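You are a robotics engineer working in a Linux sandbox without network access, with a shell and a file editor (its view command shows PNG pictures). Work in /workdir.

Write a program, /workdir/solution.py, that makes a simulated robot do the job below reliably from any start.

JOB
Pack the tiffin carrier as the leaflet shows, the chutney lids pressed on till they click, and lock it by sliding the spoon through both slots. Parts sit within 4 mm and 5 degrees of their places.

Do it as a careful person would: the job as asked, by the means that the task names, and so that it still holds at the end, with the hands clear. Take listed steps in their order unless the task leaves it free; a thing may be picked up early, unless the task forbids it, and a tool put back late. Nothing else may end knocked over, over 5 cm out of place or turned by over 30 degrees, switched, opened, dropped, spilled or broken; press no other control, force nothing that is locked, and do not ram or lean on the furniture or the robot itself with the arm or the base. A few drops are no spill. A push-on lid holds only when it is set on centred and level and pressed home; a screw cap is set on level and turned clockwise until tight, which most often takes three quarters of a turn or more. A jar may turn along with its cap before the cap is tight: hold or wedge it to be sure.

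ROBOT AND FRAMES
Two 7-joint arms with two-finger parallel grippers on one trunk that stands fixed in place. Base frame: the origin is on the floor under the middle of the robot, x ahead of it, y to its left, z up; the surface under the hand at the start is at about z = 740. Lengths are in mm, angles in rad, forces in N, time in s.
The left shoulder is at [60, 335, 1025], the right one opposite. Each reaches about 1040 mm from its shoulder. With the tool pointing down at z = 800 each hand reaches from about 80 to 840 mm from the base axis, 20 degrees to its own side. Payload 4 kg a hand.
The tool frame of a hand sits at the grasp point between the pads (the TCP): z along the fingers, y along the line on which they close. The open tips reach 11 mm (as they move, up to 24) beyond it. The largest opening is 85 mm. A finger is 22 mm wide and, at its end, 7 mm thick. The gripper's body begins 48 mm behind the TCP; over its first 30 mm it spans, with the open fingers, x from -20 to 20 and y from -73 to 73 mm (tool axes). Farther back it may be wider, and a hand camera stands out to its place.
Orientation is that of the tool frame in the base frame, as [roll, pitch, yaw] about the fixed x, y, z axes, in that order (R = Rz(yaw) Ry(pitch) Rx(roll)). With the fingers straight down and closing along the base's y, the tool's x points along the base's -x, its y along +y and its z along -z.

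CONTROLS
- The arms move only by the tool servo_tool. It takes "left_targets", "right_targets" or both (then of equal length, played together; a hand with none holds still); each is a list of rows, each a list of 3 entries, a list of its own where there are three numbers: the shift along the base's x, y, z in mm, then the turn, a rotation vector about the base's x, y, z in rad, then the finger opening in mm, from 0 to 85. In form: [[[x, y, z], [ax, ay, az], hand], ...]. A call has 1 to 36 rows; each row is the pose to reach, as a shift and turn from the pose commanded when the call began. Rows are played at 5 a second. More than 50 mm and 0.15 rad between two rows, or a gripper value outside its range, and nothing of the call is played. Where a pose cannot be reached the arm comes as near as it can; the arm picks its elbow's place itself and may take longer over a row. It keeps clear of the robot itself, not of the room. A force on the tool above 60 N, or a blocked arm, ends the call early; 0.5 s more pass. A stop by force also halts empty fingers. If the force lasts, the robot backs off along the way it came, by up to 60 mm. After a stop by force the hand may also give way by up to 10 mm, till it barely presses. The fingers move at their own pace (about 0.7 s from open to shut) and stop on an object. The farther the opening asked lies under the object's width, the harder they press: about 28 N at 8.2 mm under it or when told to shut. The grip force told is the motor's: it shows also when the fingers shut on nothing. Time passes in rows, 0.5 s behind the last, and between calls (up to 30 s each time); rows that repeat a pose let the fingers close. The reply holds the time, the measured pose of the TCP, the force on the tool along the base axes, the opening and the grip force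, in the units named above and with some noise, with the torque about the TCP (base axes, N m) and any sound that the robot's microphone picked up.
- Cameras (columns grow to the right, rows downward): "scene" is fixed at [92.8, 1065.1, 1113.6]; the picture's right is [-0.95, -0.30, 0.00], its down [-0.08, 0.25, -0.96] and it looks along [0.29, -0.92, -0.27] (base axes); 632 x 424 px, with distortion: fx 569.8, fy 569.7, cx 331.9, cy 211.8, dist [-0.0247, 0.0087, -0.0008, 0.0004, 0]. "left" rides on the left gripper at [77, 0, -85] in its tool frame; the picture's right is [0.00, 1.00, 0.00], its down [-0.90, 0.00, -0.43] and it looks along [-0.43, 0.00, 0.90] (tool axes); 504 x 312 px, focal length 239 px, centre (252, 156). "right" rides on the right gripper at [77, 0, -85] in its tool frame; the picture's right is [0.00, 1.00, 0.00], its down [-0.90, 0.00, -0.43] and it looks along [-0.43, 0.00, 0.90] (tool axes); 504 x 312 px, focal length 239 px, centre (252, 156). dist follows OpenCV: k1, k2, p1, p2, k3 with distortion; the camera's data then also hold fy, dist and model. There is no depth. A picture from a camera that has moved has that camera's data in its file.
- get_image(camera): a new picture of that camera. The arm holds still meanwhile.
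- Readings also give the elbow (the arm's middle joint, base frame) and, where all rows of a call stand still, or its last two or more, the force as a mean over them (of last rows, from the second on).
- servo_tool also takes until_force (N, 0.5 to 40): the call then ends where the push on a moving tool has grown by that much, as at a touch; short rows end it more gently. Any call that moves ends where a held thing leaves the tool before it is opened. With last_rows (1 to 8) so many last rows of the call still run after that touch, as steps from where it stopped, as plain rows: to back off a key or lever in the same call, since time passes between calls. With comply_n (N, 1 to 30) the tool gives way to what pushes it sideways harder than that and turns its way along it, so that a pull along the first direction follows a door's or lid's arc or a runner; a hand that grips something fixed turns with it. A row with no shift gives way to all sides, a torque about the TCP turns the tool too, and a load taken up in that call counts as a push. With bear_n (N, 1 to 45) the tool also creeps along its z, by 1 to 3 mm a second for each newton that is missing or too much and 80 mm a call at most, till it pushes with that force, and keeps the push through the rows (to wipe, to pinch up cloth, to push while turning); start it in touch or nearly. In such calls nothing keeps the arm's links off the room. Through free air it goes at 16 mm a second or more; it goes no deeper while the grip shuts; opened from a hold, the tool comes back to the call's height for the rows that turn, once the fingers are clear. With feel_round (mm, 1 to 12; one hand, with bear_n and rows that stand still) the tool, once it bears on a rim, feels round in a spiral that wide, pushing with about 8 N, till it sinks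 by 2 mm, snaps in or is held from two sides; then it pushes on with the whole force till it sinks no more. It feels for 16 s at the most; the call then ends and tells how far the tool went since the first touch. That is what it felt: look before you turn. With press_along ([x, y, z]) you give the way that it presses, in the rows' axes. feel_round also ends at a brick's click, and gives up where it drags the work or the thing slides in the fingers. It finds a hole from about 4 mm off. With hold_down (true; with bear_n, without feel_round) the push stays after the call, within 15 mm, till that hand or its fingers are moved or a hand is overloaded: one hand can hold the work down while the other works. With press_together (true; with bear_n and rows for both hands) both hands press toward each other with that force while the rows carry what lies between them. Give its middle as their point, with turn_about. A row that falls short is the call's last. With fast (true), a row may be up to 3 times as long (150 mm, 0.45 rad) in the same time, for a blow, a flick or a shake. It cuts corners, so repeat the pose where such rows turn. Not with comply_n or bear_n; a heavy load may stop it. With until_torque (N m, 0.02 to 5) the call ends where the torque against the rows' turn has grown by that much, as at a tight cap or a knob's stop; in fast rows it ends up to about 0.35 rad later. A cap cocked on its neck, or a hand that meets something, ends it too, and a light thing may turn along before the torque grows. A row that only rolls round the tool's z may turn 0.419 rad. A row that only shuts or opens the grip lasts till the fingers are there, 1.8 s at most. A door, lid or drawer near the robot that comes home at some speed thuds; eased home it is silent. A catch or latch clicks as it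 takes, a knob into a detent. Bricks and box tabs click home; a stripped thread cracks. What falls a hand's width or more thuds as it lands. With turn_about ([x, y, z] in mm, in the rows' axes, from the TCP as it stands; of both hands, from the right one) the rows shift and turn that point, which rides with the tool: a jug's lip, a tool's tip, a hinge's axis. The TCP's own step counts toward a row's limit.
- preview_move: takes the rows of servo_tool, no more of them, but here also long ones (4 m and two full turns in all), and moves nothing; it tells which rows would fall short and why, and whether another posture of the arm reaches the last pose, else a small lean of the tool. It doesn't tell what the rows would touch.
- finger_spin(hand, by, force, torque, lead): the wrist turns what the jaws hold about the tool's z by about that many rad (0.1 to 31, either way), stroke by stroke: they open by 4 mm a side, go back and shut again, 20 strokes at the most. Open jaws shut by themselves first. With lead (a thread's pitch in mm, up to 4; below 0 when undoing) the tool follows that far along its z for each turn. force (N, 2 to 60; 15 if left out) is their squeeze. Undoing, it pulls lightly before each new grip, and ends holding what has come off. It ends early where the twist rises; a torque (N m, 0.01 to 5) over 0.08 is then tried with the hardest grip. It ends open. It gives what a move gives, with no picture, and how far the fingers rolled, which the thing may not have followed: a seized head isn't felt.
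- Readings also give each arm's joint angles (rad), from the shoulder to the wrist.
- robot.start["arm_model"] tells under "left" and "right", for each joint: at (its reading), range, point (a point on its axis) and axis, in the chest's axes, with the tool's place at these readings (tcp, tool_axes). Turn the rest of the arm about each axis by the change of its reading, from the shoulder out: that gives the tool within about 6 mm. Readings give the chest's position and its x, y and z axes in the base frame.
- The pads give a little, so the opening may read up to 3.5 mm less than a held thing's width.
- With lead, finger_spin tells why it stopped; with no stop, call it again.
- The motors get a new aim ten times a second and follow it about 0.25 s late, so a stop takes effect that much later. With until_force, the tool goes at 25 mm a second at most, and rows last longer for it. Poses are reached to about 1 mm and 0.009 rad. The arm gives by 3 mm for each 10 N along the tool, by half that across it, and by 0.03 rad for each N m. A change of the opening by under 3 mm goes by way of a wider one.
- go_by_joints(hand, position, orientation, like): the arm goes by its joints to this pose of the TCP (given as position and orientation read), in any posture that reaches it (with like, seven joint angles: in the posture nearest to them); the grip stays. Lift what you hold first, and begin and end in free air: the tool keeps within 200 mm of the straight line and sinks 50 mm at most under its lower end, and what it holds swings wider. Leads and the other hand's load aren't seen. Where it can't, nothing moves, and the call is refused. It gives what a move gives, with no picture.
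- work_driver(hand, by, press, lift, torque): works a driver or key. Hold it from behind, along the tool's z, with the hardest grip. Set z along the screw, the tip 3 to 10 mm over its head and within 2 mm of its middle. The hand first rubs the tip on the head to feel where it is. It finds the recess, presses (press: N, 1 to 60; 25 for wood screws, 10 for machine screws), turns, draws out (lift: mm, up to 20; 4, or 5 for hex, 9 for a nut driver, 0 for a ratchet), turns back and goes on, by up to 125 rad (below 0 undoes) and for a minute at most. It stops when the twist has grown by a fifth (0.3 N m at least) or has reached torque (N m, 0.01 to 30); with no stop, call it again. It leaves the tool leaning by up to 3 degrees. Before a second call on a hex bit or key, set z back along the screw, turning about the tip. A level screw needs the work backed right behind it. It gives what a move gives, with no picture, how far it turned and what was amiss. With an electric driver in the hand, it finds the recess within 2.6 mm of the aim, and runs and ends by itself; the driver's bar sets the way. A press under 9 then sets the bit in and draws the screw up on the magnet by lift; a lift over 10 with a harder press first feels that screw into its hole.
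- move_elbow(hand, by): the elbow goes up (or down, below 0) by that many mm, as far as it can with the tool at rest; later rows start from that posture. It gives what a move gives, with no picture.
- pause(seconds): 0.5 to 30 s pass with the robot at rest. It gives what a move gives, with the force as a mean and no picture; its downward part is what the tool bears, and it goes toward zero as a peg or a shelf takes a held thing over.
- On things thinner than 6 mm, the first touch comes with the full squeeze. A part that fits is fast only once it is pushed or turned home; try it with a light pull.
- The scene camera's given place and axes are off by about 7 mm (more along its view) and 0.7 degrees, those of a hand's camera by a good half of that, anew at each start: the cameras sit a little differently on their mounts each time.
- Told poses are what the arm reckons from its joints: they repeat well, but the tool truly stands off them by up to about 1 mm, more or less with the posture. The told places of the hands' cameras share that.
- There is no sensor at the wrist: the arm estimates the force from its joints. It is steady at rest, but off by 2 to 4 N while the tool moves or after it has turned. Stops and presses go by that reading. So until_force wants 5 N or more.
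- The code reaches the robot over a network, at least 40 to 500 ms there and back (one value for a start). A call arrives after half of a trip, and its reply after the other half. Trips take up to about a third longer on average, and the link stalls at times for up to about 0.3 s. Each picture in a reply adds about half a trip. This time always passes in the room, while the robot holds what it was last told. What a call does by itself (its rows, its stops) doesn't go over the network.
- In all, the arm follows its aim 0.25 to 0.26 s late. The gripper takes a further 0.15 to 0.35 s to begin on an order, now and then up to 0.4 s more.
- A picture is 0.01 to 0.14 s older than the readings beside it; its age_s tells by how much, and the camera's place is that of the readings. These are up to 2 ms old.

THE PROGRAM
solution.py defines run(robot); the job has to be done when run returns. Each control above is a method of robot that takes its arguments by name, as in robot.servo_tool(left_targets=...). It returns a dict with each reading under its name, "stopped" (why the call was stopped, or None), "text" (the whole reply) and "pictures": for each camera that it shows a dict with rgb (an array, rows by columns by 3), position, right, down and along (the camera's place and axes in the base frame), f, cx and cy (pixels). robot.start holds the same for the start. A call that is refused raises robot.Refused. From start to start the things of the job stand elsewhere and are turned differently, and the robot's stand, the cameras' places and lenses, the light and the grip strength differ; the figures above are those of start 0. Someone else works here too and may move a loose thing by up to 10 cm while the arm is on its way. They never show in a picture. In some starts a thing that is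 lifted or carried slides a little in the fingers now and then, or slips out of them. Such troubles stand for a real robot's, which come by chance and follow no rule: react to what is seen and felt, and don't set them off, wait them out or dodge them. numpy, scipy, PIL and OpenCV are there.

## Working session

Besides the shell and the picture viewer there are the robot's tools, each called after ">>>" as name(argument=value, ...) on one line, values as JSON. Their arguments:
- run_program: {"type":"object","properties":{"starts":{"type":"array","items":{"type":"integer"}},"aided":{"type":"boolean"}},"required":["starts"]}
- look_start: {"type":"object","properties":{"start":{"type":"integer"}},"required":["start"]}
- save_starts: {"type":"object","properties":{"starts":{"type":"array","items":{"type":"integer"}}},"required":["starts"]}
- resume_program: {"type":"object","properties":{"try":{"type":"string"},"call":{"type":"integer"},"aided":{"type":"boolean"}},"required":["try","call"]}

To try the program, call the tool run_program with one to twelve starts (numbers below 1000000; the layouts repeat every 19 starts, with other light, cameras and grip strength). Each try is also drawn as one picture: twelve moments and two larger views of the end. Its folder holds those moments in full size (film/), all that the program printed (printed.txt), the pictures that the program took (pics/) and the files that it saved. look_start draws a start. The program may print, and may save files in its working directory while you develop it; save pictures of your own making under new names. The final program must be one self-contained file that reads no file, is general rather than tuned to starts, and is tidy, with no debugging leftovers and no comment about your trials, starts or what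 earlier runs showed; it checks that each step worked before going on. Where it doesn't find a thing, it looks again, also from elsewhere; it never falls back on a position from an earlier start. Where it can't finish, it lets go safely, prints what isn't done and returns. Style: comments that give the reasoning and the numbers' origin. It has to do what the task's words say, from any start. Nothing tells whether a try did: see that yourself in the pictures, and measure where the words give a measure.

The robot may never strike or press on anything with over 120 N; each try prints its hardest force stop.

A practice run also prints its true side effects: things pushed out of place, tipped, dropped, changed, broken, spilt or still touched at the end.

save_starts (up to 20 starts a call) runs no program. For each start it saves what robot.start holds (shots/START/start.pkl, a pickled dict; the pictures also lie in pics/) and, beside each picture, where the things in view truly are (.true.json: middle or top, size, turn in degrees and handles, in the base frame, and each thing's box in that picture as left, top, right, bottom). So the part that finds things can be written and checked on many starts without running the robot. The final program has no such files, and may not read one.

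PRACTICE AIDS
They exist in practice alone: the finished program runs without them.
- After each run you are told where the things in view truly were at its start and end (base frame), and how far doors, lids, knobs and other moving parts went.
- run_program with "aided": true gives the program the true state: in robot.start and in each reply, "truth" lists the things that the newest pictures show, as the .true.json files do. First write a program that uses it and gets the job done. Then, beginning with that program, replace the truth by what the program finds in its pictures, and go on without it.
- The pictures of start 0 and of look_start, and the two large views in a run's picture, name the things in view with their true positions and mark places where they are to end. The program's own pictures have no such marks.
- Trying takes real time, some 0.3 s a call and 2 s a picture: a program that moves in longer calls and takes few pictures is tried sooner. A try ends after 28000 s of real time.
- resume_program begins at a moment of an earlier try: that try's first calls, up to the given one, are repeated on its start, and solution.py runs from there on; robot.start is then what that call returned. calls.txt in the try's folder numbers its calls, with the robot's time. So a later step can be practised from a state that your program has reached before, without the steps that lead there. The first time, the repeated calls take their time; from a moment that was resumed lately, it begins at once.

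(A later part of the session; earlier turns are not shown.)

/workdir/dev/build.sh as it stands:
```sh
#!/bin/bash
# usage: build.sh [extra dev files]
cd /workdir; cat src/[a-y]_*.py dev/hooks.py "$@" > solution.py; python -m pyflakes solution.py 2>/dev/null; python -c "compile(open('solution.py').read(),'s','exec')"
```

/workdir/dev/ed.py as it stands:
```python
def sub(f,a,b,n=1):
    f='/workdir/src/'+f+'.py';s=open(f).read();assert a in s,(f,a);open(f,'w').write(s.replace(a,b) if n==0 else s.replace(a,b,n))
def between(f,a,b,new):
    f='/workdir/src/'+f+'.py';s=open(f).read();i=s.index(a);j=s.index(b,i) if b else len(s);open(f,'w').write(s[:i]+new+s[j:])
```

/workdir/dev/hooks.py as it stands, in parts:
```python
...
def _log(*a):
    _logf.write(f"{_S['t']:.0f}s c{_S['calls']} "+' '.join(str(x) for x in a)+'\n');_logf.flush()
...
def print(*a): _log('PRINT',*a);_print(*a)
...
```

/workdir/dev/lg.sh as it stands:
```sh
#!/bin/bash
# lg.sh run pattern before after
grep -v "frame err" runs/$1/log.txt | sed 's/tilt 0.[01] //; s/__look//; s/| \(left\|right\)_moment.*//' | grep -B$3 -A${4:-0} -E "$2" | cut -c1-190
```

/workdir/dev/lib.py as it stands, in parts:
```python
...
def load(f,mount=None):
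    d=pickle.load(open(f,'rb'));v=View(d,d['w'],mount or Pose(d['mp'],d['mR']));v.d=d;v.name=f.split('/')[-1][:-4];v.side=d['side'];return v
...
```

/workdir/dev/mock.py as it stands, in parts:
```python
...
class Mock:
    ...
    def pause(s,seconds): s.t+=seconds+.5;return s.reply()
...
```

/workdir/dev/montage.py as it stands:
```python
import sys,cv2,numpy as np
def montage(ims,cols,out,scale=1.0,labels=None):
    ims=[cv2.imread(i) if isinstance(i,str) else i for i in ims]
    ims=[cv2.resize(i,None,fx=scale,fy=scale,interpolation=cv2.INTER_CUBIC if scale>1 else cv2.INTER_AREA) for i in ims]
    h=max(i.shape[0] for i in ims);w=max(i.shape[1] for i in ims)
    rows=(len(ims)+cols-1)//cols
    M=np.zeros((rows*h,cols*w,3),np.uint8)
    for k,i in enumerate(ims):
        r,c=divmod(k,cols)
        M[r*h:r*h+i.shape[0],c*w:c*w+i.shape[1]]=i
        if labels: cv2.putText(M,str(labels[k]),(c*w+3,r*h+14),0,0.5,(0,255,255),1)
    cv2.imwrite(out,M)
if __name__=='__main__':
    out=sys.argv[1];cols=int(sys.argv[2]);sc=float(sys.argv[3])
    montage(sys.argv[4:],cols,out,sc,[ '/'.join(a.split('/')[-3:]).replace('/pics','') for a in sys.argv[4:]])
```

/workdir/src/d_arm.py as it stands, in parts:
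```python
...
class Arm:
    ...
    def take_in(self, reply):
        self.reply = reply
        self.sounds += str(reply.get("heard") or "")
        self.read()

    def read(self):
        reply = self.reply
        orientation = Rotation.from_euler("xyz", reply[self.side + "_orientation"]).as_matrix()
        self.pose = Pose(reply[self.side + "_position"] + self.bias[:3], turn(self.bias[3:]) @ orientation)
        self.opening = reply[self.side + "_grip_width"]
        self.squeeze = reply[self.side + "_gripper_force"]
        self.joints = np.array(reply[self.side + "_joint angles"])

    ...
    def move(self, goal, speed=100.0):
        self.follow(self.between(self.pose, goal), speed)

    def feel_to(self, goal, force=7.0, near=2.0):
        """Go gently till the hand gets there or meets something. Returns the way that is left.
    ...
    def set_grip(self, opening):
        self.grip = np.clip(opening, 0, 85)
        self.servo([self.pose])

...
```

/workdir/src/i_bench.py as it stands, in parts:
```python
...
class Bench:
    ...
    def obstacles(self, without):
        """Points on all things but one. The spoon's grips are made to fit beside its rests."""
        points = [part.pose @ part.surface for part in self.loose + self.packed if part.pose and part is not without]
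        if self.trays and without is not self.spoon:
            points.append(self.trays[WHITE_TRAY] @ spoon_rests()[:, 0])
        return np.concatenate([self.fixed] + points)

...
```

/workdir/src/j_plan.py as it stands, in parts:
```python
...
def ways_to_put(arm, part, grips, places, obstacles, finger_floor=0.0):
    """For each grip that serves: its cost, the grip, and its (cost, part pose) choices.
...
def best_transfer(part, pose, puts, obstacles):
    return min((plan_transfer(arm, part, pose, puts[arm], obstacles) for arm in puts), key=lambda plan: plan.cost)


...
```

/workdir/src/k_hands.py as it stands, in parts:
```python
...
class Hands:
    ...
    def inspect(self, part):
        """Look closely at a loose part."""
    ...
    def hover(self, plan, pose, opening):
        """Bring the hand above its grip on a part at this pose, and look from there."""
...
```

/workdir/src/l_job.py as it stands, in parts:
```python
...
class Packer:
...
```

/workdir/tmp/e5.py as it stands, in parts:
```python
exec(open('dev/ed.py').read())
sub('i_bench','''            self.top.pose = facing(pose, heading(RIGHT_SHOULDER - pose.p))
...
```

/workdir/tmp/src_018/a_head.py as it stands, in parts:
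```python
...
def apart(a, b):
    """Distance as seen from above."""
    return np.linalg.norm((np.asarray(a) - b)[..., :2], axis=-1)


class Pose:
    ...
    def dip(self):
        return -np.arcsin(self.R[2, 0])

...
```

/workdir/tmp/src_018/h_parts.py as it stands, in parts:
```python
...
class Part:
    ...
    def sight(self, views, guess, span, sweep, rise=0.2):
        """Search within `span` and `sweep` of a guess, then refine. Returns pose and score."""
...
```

```bash
cd /workdir && grep -h -A1 MEASURED runs/019*/log.txt | grep REL | cut -d'(' -f2-
```

```text
-0.4,-0.5 -2d t0|-1.4,0.1 -2) (-0.9,-1.7 -2d t0|-0.7,-1.6 -3) (-1.6,-1.2 0d t0|-1.9,-0.3 -2)
-2.4,4.2 0d t0|-2.9,4.9 0) (-1.4,-0.2 -1d t0|-1.3,-0.2 -3) (0.3,-1.2 1d t0|0.3,-0.9 -1)
1.0,-0.4 -1d t0|-0.2,0.1 -1) (-0.4,-0.3 -0d t0|-0.9,0.0 -1) (-1.6,-0.9 2d t0|-2.2,-0.1 2)
-0.9,-3.4 -3d t0|-0.7,-2.2 -6) (0.6,-0.8 -1d t0|0.2,-0.3 -2) (-2.0,1.2 3d t0|-2.6,1.5 1)
-0.5,-0.3 -1d t0|0.0,-0.3 -4) (0.9,-0.1 -1d t0|-0.0,0.4 -1) (-2.0,-1.0 2d t0|-2.3,-0.5 2)
3.1,-0.7 -2d t0|2.1,-0.5 -2) (0.0,0.9 -1d t0|0.5,1.0 5) (-0.9,-1.5 2d t0|-2.0,-1.3 1)
-0.5,0.4 -1d t0|0.1,0.8 -1) (0.3,0.2 -0d t0|-0.8,0.9 4) (-1.8,-2.1 0d t0|-2.8,-2.6 0)
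2.2,-0.1 -1d t0|2.4,0.6 -5) (0.6,-1.2 -2d t0|-0.4,-0.2 -1) (-0.6,-2.3 3d t0|-1.5,-1.4 4)
0.9,0.1 0d t0|0.7,-0.8 -2) (0.0,-0.6 1d t0|-0.2,0.0 0) (-3.0,-1.0 5d t0|-3.4,-0.5 5)
0.4,-0.8 0d t0|0.3,-0.7 -0) (0.8,2.2 2d t0|-0.5,2.9 1) (-2.0,-0.0 5d t0|-2.4,-0.1 4)
```

```bash
cd /workdir && dev/lg.sh 019_start9 "slipped out" 14 60 | cut -c1-190; ls runs/019_start9 | grep -v pkl
```

```text
199s c93 look v021_l_look_from [406.6 177.2 980.2] [-90 -25   0] w 85.0 q3 0.2
199s c93   sight red tin 0.47 [407.2 210.6 745.3] yaw -95.2 moved [ 0.9  0.5 -0.7] [-0.   0.   0.2] err [ 1.2  0.6 -0.7] yaw -0.2 ttilt 0 dip 0.0
199s c93 REL red tin [406.0, 210.0, 774.0] -95.0 0
213s c99 look v022_l_look_from [ 411.  -235.5  871. ] [150 -26   0] w 85.0 q3 -0.3
213s c99   sight pakoda 0.81 [ 441.  -254.5  740. ] yaw -15.0 moved [ 1.5 -2.9 -0. ] [ 0.  -0.  -4.4] err [ 2.  -1.5 -0. ] yaw -1.0 ttilt 0 dip -0.0
213s c99 INSPECTED pakoda err [ 2.  -1.5 -0. ] yaw -1.0 ttilt 0 dip -0.0
213s c99 PLAN pakoda left direct 25.0 [180 -22   0] goal [425.3 171.6 764.2] [-9.1 -0.1 29.4] room 12.0 0.0s real 545
217s c101   grip 46.0 -> 46.0 0.0 F [0.9, 0.1, -0.9]
219s c104 look v023_l_hover [ 432.5 -251.9  819.5] [165 -22   0] w 46.0 q3 -0.2
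219s c104   sight pakoda 0.81 [ 441.3 -254.1  740. ] yaw -13.0 moved [0.3 0.3 0. ] [-0.  0.  2.] err [ 2.3 -1.1  0. ] yaw 1.0 ttilt 0 dip -0.0
223s c105   feel_to left 1.3 [ 0.2 -0.1 -1.2] z 768.1 F [0.0, -0.1, -0.4]
224s c106   grip 25.8 -> 26.9 6.4 F [-0.7, 0.4, 2.8]
231s c109 STOP stopped in row 15 (left hand): the held thing left the tool; the commanded pose is now the measured one
231s c109 SOUND heard thud, thud
231s c109 PRINT the pakoda slipped out of the fingers
239s c113 ELBOW [-0.3  0.2 -0.8  1.6  0.1  1.4 -1. ]
244s c117 look v024_l_overview [ 466.6  155.  1070.5] [180 -25   0] w 85.0 q3 -0.9
249s c120 look v025_l_overview [ 467.5  465.  1070.2] [-180  -26    0] w 85.0 q3 -0.3
252s c123 look v026_l_overview [ 423.1  305.2 1094.7] [-180    0    0] w 85.0 q3 -0.5
262s c130 look v027_r_overview [ 466.9  -14.5 1070.1] [180 -26   0] w 85.0 q3 -0.5
266s c133 look v028_r_overview [ 467.4 -295.3 1070.5] [-180  -26    0] w 85.0 q3 -0.2
269s c136 look v029_r_overview [ 422.6 -145.3 1094.6] [180   0   0] w 85.0 q3 -0.4
304s c141 look v030_r_look_from [377.1 194.  981.3] [-150  -25    0] w 85.0 q3 -0.5
304s c141   sight red tin 0.54 [405.2 212.  746. ] yaw -95.0 moved [-1.1  1.4  0. ] [ 0.   0.  -0.4] err [-0.8  2.   0. ] yaw -0.0 ttilt 0 dip 0.0
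304s c141 REL red tin [406.0, 210.0, 774.0] -95.0 0
317s c147 look v031_r_look_from [332.3  28.8 875. ] [165 -26   0] w 85.0 q3 -0.2
317s c147   sight pakoda 0.79 [362.8  21.1 744. ] yaw -145.9 moved [-1.1  0.4  0. ] [0.  0.  3.3] err [-1.2  1.1  0. ] yaw 1.1 ttilt 0 dip 0.0
317s c147 INSPECTED pakoda err [-1.2  1.1  0. ] yaw 1.1 ttilt 0 dip 0.0
317s c147 PLAN pakoda left direct 24.6 [180 -22   0] goal [423.4 173.  764.2] [-9.1 -0.1 29.4] room 12.0 0.0s real 838
324s c150 ELBOW [-0.   0.1  0.6  1.5 -0.1  1.6  0.1]
335s c153 ELBOW [ 0.4  0.5 -0.2  1.5 -0.3  1.3  2.1]
337s c154   grip 46.0 -> 46.4 0.2 F [-0.8, 1.2, 2.6]
341s c157 look v032_l_hover [369.9  25.9 823.3] [ 34 -23   0] w 46.4 q3 -0.2
341s c157   sight pakoda 0.00 [368.9  24.8 744. ] yaw -145.9 moved [ 6.   3.7 -0. ] [-0.  0. -0.] err [ 77.9 -42.2   0. ] yaw -55.9 ttilt 0 dip 0.0
341s c157 PRINT the pakoda is not where it was
357s c165 look v033_l_overview [ 417.5  104.4 1070. ] [-180  -26    0] w 85.0 q3 0.1
362s c168 look v034_l_overview [ 416.7  415.5 1069.7] [180 -25   0] w 85.0 q3 0.9
365s c171 look v035_l_overview [ 373.1  254.7 1095.3] [180   0   0] w 85.0 q3 0.7
369s c173 ELBOW [ 0.1  0.2  0.7  1.5 -0.1  1.6  0.2]
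380s c180 look v036_r_overview [ 417.2  -64.3 1069.5] [180 -26   0] w 85.0 q3 -0.5
384s c183 look v037_r_overview [ 417.  -345.3 1070.4] [180 -25   0] w 85.0 q3 0.1
387s c186 look v038_r_overview [ 372.4 -194.7 1095.1] [-180    0    0] w 85.0 q3 -0.2
420s c191 look v039_r_look_from [377.7 193.1 980.3] [-150  -25    0] w 85.0 q3 -0.4
420s c191   sight red tin 0.53 [405.3 211.9 745.7] yaw -95.0 moved [-1.3  1.5 -0.3] [0.  0.  0.2] err [-0.7  1.9 -0.3] yaw 0.0 ttilt 0 dip 0.0
420s c191 REL red tin [406.0, 210.0, 774.0] -95.0 0
433s c197 look v040_r_look_from [195.3  -3.7 870.4] [135 -26   0] w 85.0 q3 -0.1
433s c197   sight pakoda 0.78 [216.8 -27.1 740. ] yaw -167.2 moved [-1.7  0.   0. ] [0. 0. 3.] err [-1.2 -0.1  0. ] yaw -0.2 ttilt 0 dip 0.0
433s c197 INSPECTED pakoda err [-1.2 -0.1  0. ] yaw -0.2 ttilt 0 dip 0.0
433s c197 PLAN pakoda left direct 24.7 [180 -22   0] goal [423.5 172.9 764.2] [-9.1 -0.1 29.4] room 12.0 0.0s real 1126
441s c200 ELBOW [ 0.4  0.2  1.1  1.5 -0.2  1.6  0.3]
453s c203 ELBOW [ 0.8  0.6 -0.1  1.9 -0.4  0.9  2.3]
455s c204   grip 46.0 -> 46.4 0.2 F [-0.8, 1.1, 3.1]
457s c207 look v041_l_hover [224.8 -25.  819.6] [ 13 -23   0] w 46.4 q3 -0.1
457s c207   sight pakoda 0.73 [218.1 -28.7 740.1] yaw -165.7 moved [ 1.3 -1.6  0.1] [-0.   0.   1.5] err [ 0.1 -1.7  0.1] yaw 1.3 ttilt 0 dip 0.0
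461s c208   feel_to left 0.9 [ 0.2 -0.5 -0.8] z 768.7 F [-0.8, -0.7, 0.8]
464s c209 STOP stopped in row 1 (left hand): the held thing left the tool; the commanded pose is now the measured one
464s c209   grip 25.8 -> 27.3 6.8 F [0.4, 0.4, 0.3]
472s c214 look v042_l_check_load [418.9 180.9 998.9] [115 -23   0] w 27.3 q3 0.3
472s c214   held pakoda 0.42 moved [-0.8  0.4  0. ] err [ 1.3 -2.4  0.1] yaw 0.8 ttilt 0 dip -0.0
472s c214   sight red tin 0.24 [406.9 209.4 744.9] yaw -94.8 moved [ 1.6 -2.5 -1.1] [ 0.  -0.   0.2] err [ 0.9 -0.6 -1.1] yaw 0.2 ttilt 0 dip -0.0
479s c218 look v043_l_check_load [421.8 178.5 843.9] [115 -23   0] w 27.3 q3 0.2
479s c218   held pakoda 0.41 moved [ 0.  -0.1  0. ] err [ 0.9 -1.7  0. ] yaw 1.2 ttilt 0 dip -0.0
479s c218   sight red tin 0.26 [407.3 209.2 745.6] yaw -95.0 moved [ 0.4 -0.2 -0.4] [ 0.   0.  -0.2] err [ 1.3 -0.8 -0.4] yaw -0.0 ttilt 0 dip 0.0
483s c220   feel_to left 0.7 [-0.3  0.   0.6] z 794.3 F [-1.0, 0.9, 1.0]
485s c221   grip 34.3 -> 34.7 0.0 F [-1.4, 1.3, 0.8]
496s c228 look v044_l_look_from [422.9 237.8 980.2] [ 60 -25   0] w 85.0 q3 0.3
496s c228   sight red tin 0.54 [406.6 209.3 745. ] yaw -95.0 moved [-0.8  0.1 -1. ] [-0.  0. -0.] err [ 0.6 -0.7 -1. ] yaw -0.0 ttilt 0 dip 0.0
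496s c228   sight pakoda 0.73 [424.8 170.1 752. ] yaw -61.8 moved [ 0.1 -0.2 -0. ] [0.  0.  3.3] err [ 0.8 -0.9 -0. ] yaw 4.2 ttilt 0 dip 0.0
496s c228   colouring pakoda 0.63
496s c228 REL red tin [406.0, 210.0, 774.0] -95.0 0 (-0.0,-0.2 -1d t0|0.3,-0.0 -0)
506s c234 look v045_l_look_from [464.2  40.1 874.3] [ 75 -26   0] w 85.0 q3 0.2
506s c234   sight pakoda 0.80 [457.    5.2 744. ] yaw -141.6 moved [ 0.5 -2.3  0. ] [0.  0.  3.9] err [ 0.  -1.8  0. ] yaw 1.4 ttilt 0 dip 0.0
506s c234 INSPECTED pakoda err [ 0.  -1.8  0. ] yaw 1.4 ttilt 0 dip 0.0
506s c234 PLAN pakoda left direct 25.6 [180 -22   0] goal [431.3 244.6 764.2] [-9.1 -0.1 29.4] room 9.3 0.0s real 1318
513s c237   grip 44.9 -> 45.2 0.1 F [-2.8, 1.2, 2.7]
calls.txt
film
film.png
log.txt
pics
printed.txt
solution.py
```

```bash
cd /workdir && awk '{t=$1+0} t>=513 && t<=660' runs/019_start9/log.txt | grep -v "overview\|ELBOW\|red tin" | cut -c1-170; echo ...; awk '{t=$1+0} t>660' runs/019_start9/log.txt | grep "grip\|STOP\|SOUND\|PLAN" | cut -c1-130; sed -n 104,111p runs/019_start9/calls.txt | cut -c1-200; python - <<'EOF'
import pickle,glob
for n in (23,27,28,29,37):
    d=pickle.load(open(glob.glob(f'/workdir/runs/019_start9/v{n:03d}*')[0],'rb'))
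    print(n,[(t['name'],t['centre'],t['tilt']) for t in d['truth'] if 'pak' in t['name']])
EOF
```

```text
513s c237   grip 44.9 -> 45.2 0.1 F [-2.8, 1.2, 2.7]
517s c240 look v046_l_hover__look [463.7  11.4 824.1] [ 39 -22   0] w 45.2 q3 0.1
517s c240   sight pakoda 0.79 [456.9   5.5 744. ] yaw -141.2 tilt 0.0 moved [-0.1  0.3  0. ] [-0.   0.   0.4] err [-0.1 -1.5  0. ] yaw 1.8 ttilt 0 dip 0.0
520s c241   feel_to left 0.7 [-0.7 -0.2 -0.2] z 773.1 F [0.2, -0.1, 0.7]
523s c242 STOP stopped in row 1 (left hand): the held thing left the tool; the commanded pose is now the measured one
523s c242   grip 25.8 -> 25.7 0.2 F [-0.5, 1.0, 2.1]
524s c243   grip 22.7 -> 23.8 7.9 F [-0.8, 1.1, 1.1]
524s c243 PRINT the fingers did not close on the pakoda
526s c245 STOP stopped in row 1 (left hand): the held thing left the tool; the commanded pose is now the measured one
612s c278 look v053_r_look_from__look [376.5 194.2 980.8] [-150  -26    0] w 85.0 q3 -0.4
612s c278   frame err [-1.7  0.7  0. ] yaw 0.5 ttilt 0 dip 0.0
612s c278   sight pakoda 0.74 [423.4 172.5 752. ] yaw -61.9 tilt 0.0 moved [ 0.2 -0.3 -0. ] [-0.   0.   3.2] err [-0.6  1.5 -0. ] yaw 4.1 ttilt 0 dip 0.0
612s c278   colouring pakoda 0.64
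624s c284 look v054_r_look_from__look [424.4  17.5 873.7] [165 -25   0] w 85.0 q3 -0.1
624s c284   sight pakoda 0.68 [455.9   7.1 744. ] yaw -139.4 tilt 0.0 moved [ 0.5 -1.9 -0. ] [-0.  0.  3.] err [-0.1 -0.9 -0. ] yaw 3.6 ttilt 0 dip 0.0
636s c291 look v055_r_look_from__look [495.6 -55.3 867.9] [163  14 -21] w 85.0 q3 -0.1
636s c291 INSPECTED pakoda err [-0.1 -0.9 -0. ] yaw 3.6 ttilt 0 dip 0.0
636s c291 PLAN pakoda left direct 26.3 [180 -22   0] goal [429.7 247.  764.2] [-9.1 -0.1 29.4] room 9.5 0.0s real 1625
651s c296   grip 45.2 -> 45.2 0.0 F [-1.0, 0.4, 0.6]
655s c299 look v056_l_hover__look [463.2  12.8 823.5] [ 40 -23   0] w 45.2 q3 -0.3
655s c299   sight pakoda 0.64 [456.    5.9 744. ] yaw -142.0 tilt 0.0 moved [ 0.1 -1.2 -0. ] [ 0.  -0.  -2.7] err [ 0.  -2.1 -0. ] yaw 1.0 ttilt 0 dip -0.0
658s c300   feel_to left 1.2 [-1.1  0.3 -0.2] z 773.2 F [-0.4, 0.8, -0.1]
659s c301   grip 25.8 -> 26.5 0.0 F [-1.2, -0.3, -0.1]
...
661s c302   grip 22.7 -> 23.0 0.2 F [-1.2, -1.2, 0.2]
757s c348 PLAN pakoda left direct 34.5 [180 -22   0] goal [429.8 246.9 761.2] [-9.1 -0.  32.4] room 10.5 7.6s real 1901
779s c353   grip 45.0 -> 45.2 0.1 F [-0.8, 0.0, -0.9]
788s c358   grip 24.8 -> 25.4 0.0 F [0.1, -0.5, 0.2]
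790s c359   grip 21.7 -> 21.8 0.0 F [0.7, -0.5, 0.3]
897s c407 PLAN pakoda left direct 25.5 [180 -22   0] goal [429.9 247.3 764.2] [-9.1 -0.1 29.4] room 12.0 0.0s real 2216
912s c412   grip 46.0 -> 46.0 0.0 F [0.2, 0.1, 0.8]
921s c417   grip 25.8 -> 26.1 0.1 F [-0.1, 1.1, 0.3]
922s c418   grip 22.7 -> 23.0 1.1 F [-0.3, 1.4, 0.3]
1024s c464 PLAN pakoda left direct 34.1 [180 -22   0] goal [430.  247.2 761.2] [-9.1 -0.  32.4] room 12.0 7.4s real 2513
1044s c468   grip 45.0 -> 45.2 0.1 F [0.2, 0.0, -0.2]
1053s c473   grip 24.8 -> 25.4 0.1 F [0.4, 1.2, -0.6]
1054s c474   grip 21.7 -> 22.2 0.4 F [0.8, 1.5, -0.9]
1156s c521 PLAN pakoda left direct 34.1 [180 -22   0] goal [429.8 247.4 761.2] [-9.1 -0.  32.4] room 12.0 7.4s real 2827
1178s c526   grip 45.0 -> 45.2 0.1 F [0.0, -0.7, -1.1]
1186s c531   grip 24.8 -> 25.4 0.1 F [0.4, 0.6, -0.6]
1188s c532   grip 21.7 -> 35.9 0.0 F [-0.5, 1.7, 0.4]
104 219.3 s get_image
105 222.7 s servo_tool
106 224.1 s servo_tool
107 226.2 s servo_tool
108 227.6 s servo_tool
109 231.4 s servo_tool
110 232.5 s pause
111 234.7 s servo_tool
23 [('fried pakoda', [291.0, 67.0, 756.0], 0), ('fried pakoda', [439.0, -253.0, 752.0], 0), ('fried pakoda', [218.0, -27.0, 752.0], 0), ('fried pakoda', [364.0, 20.0, 756.0], 0), ('fried pakoda', [227.0, -91.0, 752.0], 0)]
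27 [('fried pakoda', [291.0, 67.0, 756.0], 0), ('fried pakoda', [436.0, 121.0, 750.0], 159), ('fried pakoda', [218.0, -27.0, 752.0], 0), ('fried pakoda', [364.0, 20.0, 756.0], 0), ('fried pakoda', [633.0, -39.0, 752.0], 0), ('fried pakoda', [227.0, -91.0, 752.0], 0)]
28 [('fried pakoda', [291.0, 67.0, 756.0], 0), ('fried pakoda', [436.0, 121.0, 750.0], 159), ('fried pakoda', [218.0, -27.0, 752.0], 0), ('fried pakoda', [364.0, 20.0, 756.0], 0), ('fried pakoda', [633.0, -39.0, 752.0], 0), ('fried pakoda', [227.0, -91.0, 752.0], 0)]
29 [('fried pakoda', [291.0, 67.0, 756.0], 0), ('fried pakoda', [436.0, 121.0, 750.0], 159), ('fried pakoda', [218.0, -27.0, 752.0], 0), ('fried pakoda', [364.0, 20.0, 756.0], 0), ('fried pakoda', [227.0, -91.0, 752.0], 0)]
37 [('fried pakoda', [291.0, 67.0, 756.0], 0), ('fried pakoda', [436.0, 121.0, 750.0], 159), ('fried pakoda', [218.0, -27.0, 752.0], 0), ('fried pakoda', [457.0, 7.0, 756.0], 0), ('fried pakoda', [633.0, -39.0, 752.0], 0), ('fried pakoda', [227.0, -91.0, 752.0], 0)]
```

View /workdir/runs/019_start9/film.png

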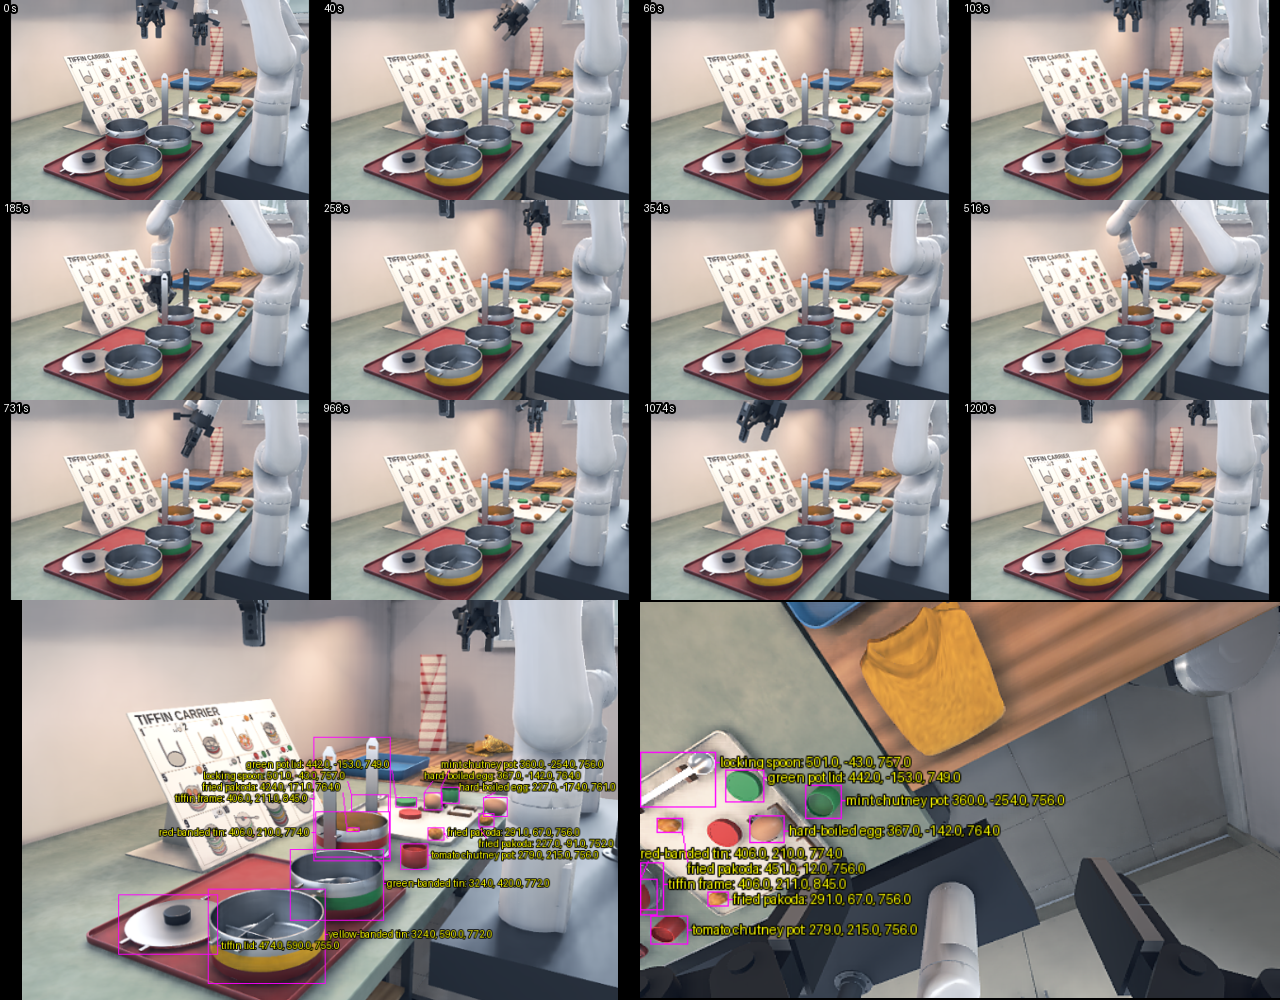

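```bash
cd /workdir && cat dev/lib.py | cut -c1-220; cat > dev/t70.py <<'EOF'
import re,glob,pickle,sys,numpy as np
for d in sorted(glob.glob('/workdir/runs/'+sys.argv[1])):
    try: st=pickle.load(open(sorted(glob.glob(d+'/v*.pkl'))[-1],'rb'))['state']['strength']
    except Exception as e: st=None
    out=[];cur=None;stop=''
    for l in open(d+'/log.txt'):
        if ' PLAN ' in l: cur=l.split()[3]
        if 'RIGHT' in l or 'TRIAL' in l or 'MEASURED' in l: cur=None
        if 'STOP' in l and 'row 1 ' in l: stop='!'
        m=re.search(r'grip ([\d.]+) -> ([\d.]+) ([\d.]+)',l)
        if m:
            if cur==sys.argv[2] and float(m[1])<float(sys.argv[3]): out.append(f'{stop}{m[1]}>{m[2]}:{m[3]}')
            stop=''
    print(d[14:].replace('start',''),st,*out)
EOF
python dev/t70.py '01[89]*' pakoda 29.5
```

```text
import glob,pickle,sys,time,os
DBG={};PADW=3
for _f in sorted(glob.glob('/workdir/src/[a-y]_*.py')): exec(compile(open(_f).read(),_f,'exec'))
np.set_printoptions(precision=2,suppress=True,linewidth=200)
sys.path.insert(0,'/workdir/dev')
from montage import montage
def load(f,mount=None):
    d=pickle.load(open(f,'rb'));v=View(d,d['w'],mount or Pose(d['mp'],d['mR']));v.d=d;v.name=f.split('/')[-1][:-4];v.side=d['side'];return v
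def loadall(pat): return [load(f) for f in sorted(glob.glob(pat))]
def overlay(v,sets,scale=3,box=None,gamma=1):
    im=cv2.resize(v.rgb[...,::-1],None,fx=scale,fy=scale,interpolation=cv2.INTER_CUBIC).clip(0,255)
    im=(255*(im/255)**gamma).astype(np.uint8).copy()
    cols=[(0,0,255),(0,255,0),(255,0,255),(0,255,255),(255,255,0),(255,0,0)]
    allp=[]
    for k,P in enumerate(sets):
        P=np.asarray(P,float)
        if P.ndim==3: P=P[:,0]
        uv=v.project(P) if P.shape[-1]==3 else P
        allp.append(uv.reshape(-1,2))
        for u in uv.reshape(-1,2):
            if abs(u).max()<3000: cv2.circle(im,tuple((((u+.5)*scale-.5)*16).astype(int).tolist()),12,cols[k%6],-1,cv2.LINE_AA,4)
    if isinstance(box,str):
        a=np.concatenate(allp);lo=np.clip(a.min(0)-15,0,[490,300]);hi=np.clip(a.max(0)+15,lo+10,[504,312]);box=[*lo,*hi]
    if box is not None: b=(np.array(box)*scale).astype(int);im=im[b[1]:b[3],b[0]:b[2]]
    return im
def tiles(ims,cols,out,size=400,labels=None):
    o=[]
    w,h=(size,size) if np.isscalar(size) else size
    for k,im in enumerate(ims):
        s=min(w/im.shape[1],h/im.shape[0]);r=cv2.resize(im,None,fx=s,fy=s,interpolation=cv2.INTER_AREA if s<1 else cv2.INTER_CUBIC)[:h,:w]
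        t=np.zeros((h,w,3),np.uint8);t[:r.shape[0],:r.shape[1]]=r
        if labels: cv2.putText(t,str(labels[k]),(2,12),0,.42,(0,255,255))
        o.append(t)
    while len(o)%cols:o.append(o[0]*0)
    cv2.imwrite(out,np.vstack([np.hstack(o[i:i+cols]) for i in range(0,len(o),cols)]))

def survey(s):
    C=pickle.load(open('/workdir/dev/cal7.pkl','rb'))
    return [load(f,Pose(*C[s,f.split('/')[-1][5]])) for f in sorted(glob.glob(f'/workdir/runs/007_start{s}/v*.pkl'))]
def truth(s):
    T=[]
    for v in survey(s)[::-1]:
        for t in v.d['truth']:
            if not any(u['name']==t['name'] and apart(np.array(u['centre']),t['centre'])<15 for u in T): T.append(t)
    return T
def ortho(v,P,ra,rb,res,step=10,gamma=1,A=X,B=Y):
    a,b=np.meshgrid(np.arange(ra[0],ra[1]+1e-6,res),np.arange(rb[0],rb[1]+1e-6,res))
    im=sample(v.rgb,v.project(P@(a[...,None]*A+b[...,None]*B)),cv2.INTER_CUBIC)[...,::-1].clip(0,255)
    im=(255*(im/255)**gamma).astype(np.uint8).copy()
    if not step: return im
    ov=im.copy()
    xs=np.arange(np.ceil(ra[0]/step)*step,ra[1],step);ys=np.arange(np.ceil(rb[0]/step)*step,rb[1],step)
    for x in xs: u=int(round((x-ra[0])/res));cv2.line(ov,(u,0),(u,9999),(0,255,255),1)
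    for y in ys: u=int(round((y-rb[0])/res));cv2.line(ov,(0,u),(9999,u),(0,255,255),1)
    im=cv2.addWeighted(im,.75,ov,.25,0)
    for x in xs: cv2.putText(im,'%g'%x,(int((x-ra[0])/res)+1,10),0,.33,(0,0,255))
    for y in ys: cv2.putText(im,'%g'%y,(0,int((y-rb[0])/res)-1),0,.33,(0,0,255))
    return im
def old(n,h='r',r=3):
    d=pickle.load(open(f'/workdir/runs/00{r}_start0/{n}.pkl','rb'));C=pickle.load(open('/workdir/dev/cal7.pkl','rb'))
    v=View(d,d['w'],Pose(*C[0,h]));v.d=d;return v
018_68 [20.8, 20.8] 23.9>26.8:8.9 23.9>28.1:12.9 0.0>0.0:20.9 23.9>28.1:10.9 0.0>0.0:21.0 23.9>27.2:10.2 0.0>0.0:20.5 23.9>28.1:12.5 24.9>29.2:12.8 23.9>28.1:12.8
018_69 [31.6, 32.5] 25.6>28.9:8.8 0.0>0.0:21.9 25.6>28.5:6.7 25.6>27.4:5.1 25.7>28.5:8.7 0.0>0.0:22.3 25.7>28.1:5.3 28.6>31.5:9.5 25.6>28.1:5.6
018_70 [27.8, 31.5] 25.2>27.7:7.3 0.0>0.0:28.9 25.2>28.5:6.9 25.6>28.5:7.9 25.2>28.5:10.6 0.0>0.0:21.2 25.6>28.1:8.1 28.2>31.2:8.8 25.2>27.7:8.6 0.0>0.0:31.2 0.0>0.0:30.9 0.0>0.0:31.3
018_71 [19.7, 22.0] 23.6>28.0:12.3 24.2>28.3:9.9 0.0>0.0:22.0 23.6>23.2:0.0 20.5>20.4:0.0 23.6>27.7:9.1 0.0>0.0:21.9 0.0>0.0:19.4 0.0>0.0:21.8 0.0>0.0:21.5 23.6>28.0:9.4 0.0>0.0:21.2 23.6>27.7:10.2 0.0>0.0:19.9 26.6>31.9:13.4 23.6>27.7:9.1 0.0>0.0:22.1 0.0>0.0:21.7
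018_72 [28.2, 29.7] 25.2>28.3:9.9 25.4>28.3:9.7 0.0>0.0:30.3 25.2>28.1:9.7 25.4>28.3:9.2 0.0>0.0:26.7 25.4>28.1:9.2 25.2>28.3:10.7 0.0>0.0:29.4 0.0>0.0:29.6 26.2>28.3:9.4 0.0>0.0:20.3 27.2>28.8:6.7 25.2>28.1:10.3 28.2>31.3:12.6 25.4>28.1:7.3
018_73 [20.7, 31.1] 23.9>25.9:6.3 0.0>0.0:26.0 23.9>27.8:11.3 25.6>27.8:4.4 0.0>0.0:31.3 23.9>25.9:5.6 25.6>28.5:6.4 0.0>0.0:30.8 0.0>0.0:31.4 25.6>28.5:6.4 23.9>27.4:10.8 0.0>0.0:28.5
018_74 [29.2, 30.2] 25.3>27.2:4.7 25.3>28.4:8.9 25.3>28.0:7.7 25.5>28.0:8.5 25.3>28.0:10.2 28.3>30.4:6.6 25.3>28.4:7.3 25.3>27.6:5.9
018_75 [18.3, 18.8] 23.2>28.5:10.8 0.0>0.0:18.7 23.3>28.1:11.0 23.2>28.5:12.4 23.2>26.6:7.7 23.2>26.6:8.6 23.3>27.8:10.8 0.0>0.0:18.1 23.2>27.8:10.4
018_76 [36.2, 36.7] 26.0>28.5:12.2 0.0>0.0:36.0 0.0>0.0:33.6 26.0>25.9:1.0 22.9>24.8:11.5 0.0>0.0:35.8 26.0>26.6:2.9 22.9>25.9:14.3 0.0>0.0:36.2 27.0>27.8:2.5 23.9>26.6:14.0 26.0>28.1:8.5 26.0>28.1:6.8 26.0>28.1:10.1 0.0>0.0:35.1 0.0>0.0:32.3 0.0>0.0:33.5 !25.0>25.5:1.3 21.9>24.1:13.6 0.0>0.0:34.9 0.0>0.0:28.7 29.0>31.1:10.7 26.0>28.1:8.6 0.0>0.0:33.0
018_77 [26.8, 27.5] 25.0>28.4:12.9 0.0>0.0:28.7 25.1>28.1:9.7 25.1>27.6:9.2 0.0>0.0:28.7 25.0>27.2:7.3 0.0>0.0:29.1 25.1>28.1:8.8 28.0>31.6:13.7 25.1>28.1:9.9
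018_78 [28.8, 29.1] 25.3>28.0:5.5 25.3>28.3:8.4 0.0>0.0:28.3 25.3>26.9:3.5 22.2>25.9:13.0 25.3>28.7:9.7 25.3>28.0:7.5 !0.0>0.0:26.3 0.0>0.0:29.3 0.0>0.0:27.5 25.3>28.0:6.3
018_79 [28.6, 29.0] 25.3>27.4:4.3 22.2>26.3:16.7 25.3>28.5:9.5 0.0>0.0:29.5 25.3>27.4:5.1 0.0>0.0:28.8 0.0>0.0:28.6 25.3>28.1:6.9 25.3>28.5:8.0 0.0>0.0:21.8 0.0>0.0:26.1 0.0>0.0:28.2 0.0>0.0:29.4 0.0>0.0:28.6 26.3>28.9:7.0 25.3>28.1:7.4 0.0>0.0:28.7 28.3>30.7:8.0 25.3>28.1:8.5
019_0 [22.5, 20.4] 24.3>27.2:7.1 23.8>27.2:7.2 23.8>28.1:10.2
019_1 [31.8, 22.5] 25.6>27.2:6.6 24.3>27.2:10.7 24.3>26.8:11.1
019_10 [31.2, 31.6] 25.6>27.2:5.2 25.6>27.2:5.2 25.6>28.4:7.9
019_11 [24.3, 18.6] 24.6>26.8:11.2 23.3>26.8:13.2 24.6>28.0:12.0
019_2 [32.8, 25.6] 25.8>27.2:5.9 24.8>27.2:6.7 25.8>27.9:6.0
019_3 [32.1, 29.2] 25.7>26.9:4.8 25.3>26.9:4.9
019_4 [34.6, 33.9] 25.9>27.3:8.5 25.9>26.9:7.3 !24.9>24.8:0.1 21.8>23.1:7.0 25.9>27.9:14.7
019_5 [33.5, 33.5] !25.8>25.9:0.0 22.7>24.5:4.4 25.8>26.3:19.8 25.8>26.3:0.0 22.7>24.8:8.6 25.8>28.4:6.9
019_6 [16.8, 18.2] 22.7>26.4:9.9 23.1>26.4:7.1 22.7>28.1:12.9
019_7 [37.0, 36.6] 26.0>25.6:36.7 26.0>25.6:0.0 22.9>24.4:5.9 26.0>27.6:4.7 26.0>28.1:6.1
019_8 [31.0, 30.1] 25.6>27.2:5.3 25.6>27.6:5.8 25.6>27.6:6.6
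019_9 [33.8, 33.3] 25.8>26.9:6.4 !25.8>27.3:6.8 !25.8>25.7:0.2 22.7>23.8:7.9 25.8>26.5:0.0 22.7>23.0:0.2 24.8>25.4:0.0 21.7>21.8:0.0 25.8>26.1:0.1 22.7>23.0:1.1 24.8>25.4:0.1 21.7>22.2:0.4 24.8>25.4:0.1 21.7>35.9:0.0
```

```bash
cd /workdir && python dev/t70.py '018*' egg 54 | cut -c1-150; python dev/t70.py '018_start7[2-6]' green 48 | cut -c1-190; cat > dev/x9.py <<'EOF'
def _probe(P,part,grips,unders,rel):
    H,B=P.hands,P.bench;H.inspect(part);ob=B.obstacles(part)
    plan=best_transfer(part,part.pose,{a:ways_to_put(a,part,grips,[part.pose],ob) for a in H.arms},ob)
    if plan.cost==np.inf: return
    a,w=plan.arm,plan.grip.width;v=H.hover(plan,part.pose,w+15);part.pose=part.sight([v],part.pose,6,0.)[0];a.feel_to(part.pose@plan.take);out=[];w0=w
    if rel: a.set_grip(w-4);w0=a.opening+a.squeeze/20;out.append(f'[{a.opening}:{a.squeeze}]');a.set_grip(w+15)
    for u in unders:
        a.set_grip(w0-u);o=f'{w0-u:.1f}>{a.opening}:{a.squeeze}';a.take_in(a.robot.pause(seconds=2));out.append(o+f'/{a.squeeze}');a.set_grip(w+15)
    _log('PROBE',part.name,round(w,1),a.strength,*out);a.move(a.pose+50*Z,50)
def _exp(P):
    B=P.bench;room=lambda p:apart(B.obstacles(p),p.pose.p).min() if p.pose else 0
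    _probe(P,B.cover,B.cover.grips,(.6,1,1.3,1.6,1.9,2.2,2.5,2.8,3.2),True)
    p=max(B.pakodas,key=room);_probe(P,p,p.grips,np.arange(4.5,11,.6),False)
    p=max(B.eggs,key=room);_probe(P,p,p.grips,np.arange(4.5,11,.8),False)
Packer.steps=lambda s:[('probe',_exp,s)]
EOF
python - <<'EOF'
exec(open('dev/ed.py').read())
sub('a_head','return -np.arcsin(self.R[2, 0])','return -np.arcsin(np.clip(self.R[2, 0], -1, 1))')
EOF
dev/build.sh dev/x9.py
```

```text
018_68 [20.8, 20.8] 41.3>46.1:14.0 47.1>52.4:15.4 47.1>52.0:14.8 47.1>50.8:11.2 47.1>52.4:15.2 47.1>52.7:19.4
018_69 [31.6, 32.5] 49.0>52.8:11.7 49.0>52.8:11.2 49.1>52.8:11.1
018_70 [27.8, 31.5] 49.0>52.8:11.7 48.5>52.8:14.6 48.5>52.4:14.1
018_71 [19.7, 22.0]
018_72 [28.2, 29.7] 48.8>52.9:18.5 48.6>52.9:17.4 48.6>52.4:16.1
018_73 [20.7, 31.1] 47.1>52.9:21.7 47.1>52.9:21.9 47.1>51.1:16.6 47.4>52.2:15.4
018_74 [29.2, 30.2] 48.8>52.4:14.3 48.7>52.4:13.8 50.1>54.0:17.4 48.7>52.8:14.2 48.7>52.4:13.6
018_75 [18.3, 18.8] 46.5>52.9:13.7 46.4>52.5:12.9 46.5>52.5:13.8
018_76 [36.2, 36.7] 49.5>52.5:12.5 49.5>52.5:16.7 49.5>52.5:15.4
018_77 [26.8, 27.5] 48.4>52.4:17.1 48.5>52.8:16.6
018_78 [28.8, 29.1] 48.7>52.8:13.3 50.1>53.9:11.8 48.7>52.8:13.6 48.7>52.5:13.7 48.7>52.5:12.6
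018_79 [28.6, 29.0] 48.6>52.9:17.1 50.0>54.0:16.8 48.6>52.9:16.4 48.6>52.5:14.0
018_72 [28.2, 29.7] 21.0>21.2:0.1 15.9>16.1:0.0 39.6>45.5:28.8 39.6>45.3:28.9 39.6>45.3:25.6 39.6>45.3:29.2 0.0>0.0:29.8 43.7>52.4:35.6 43.3>52.9:29.8
018_73 [20.7, 31.1] 21.0>21.5:0.0 15.7>15.9:0.1 37.7>45.5:38.1 44.1>53.3:31.5
018_74 [29.2, 30.2] 21.0>20.4:0.0 16.1>16.0:0.0 39.9>45.6:22.6 0.0>0.0:30.7 43.9>52.8:37.3
018_75 [18.3, 18.8] 21.0>21.1:0.1 16.1>15.9:0.1 36.9>45.9:22.4 36.7>45.5:23.1 38.9>53.3:23.0
018_76 [36.2, 36.7] 21.0>20.7:0.2 16.1>15.9:0.1 40.7>45.5:28.0 40.7>45.5:28.6 45.3>52.2:43.9
```

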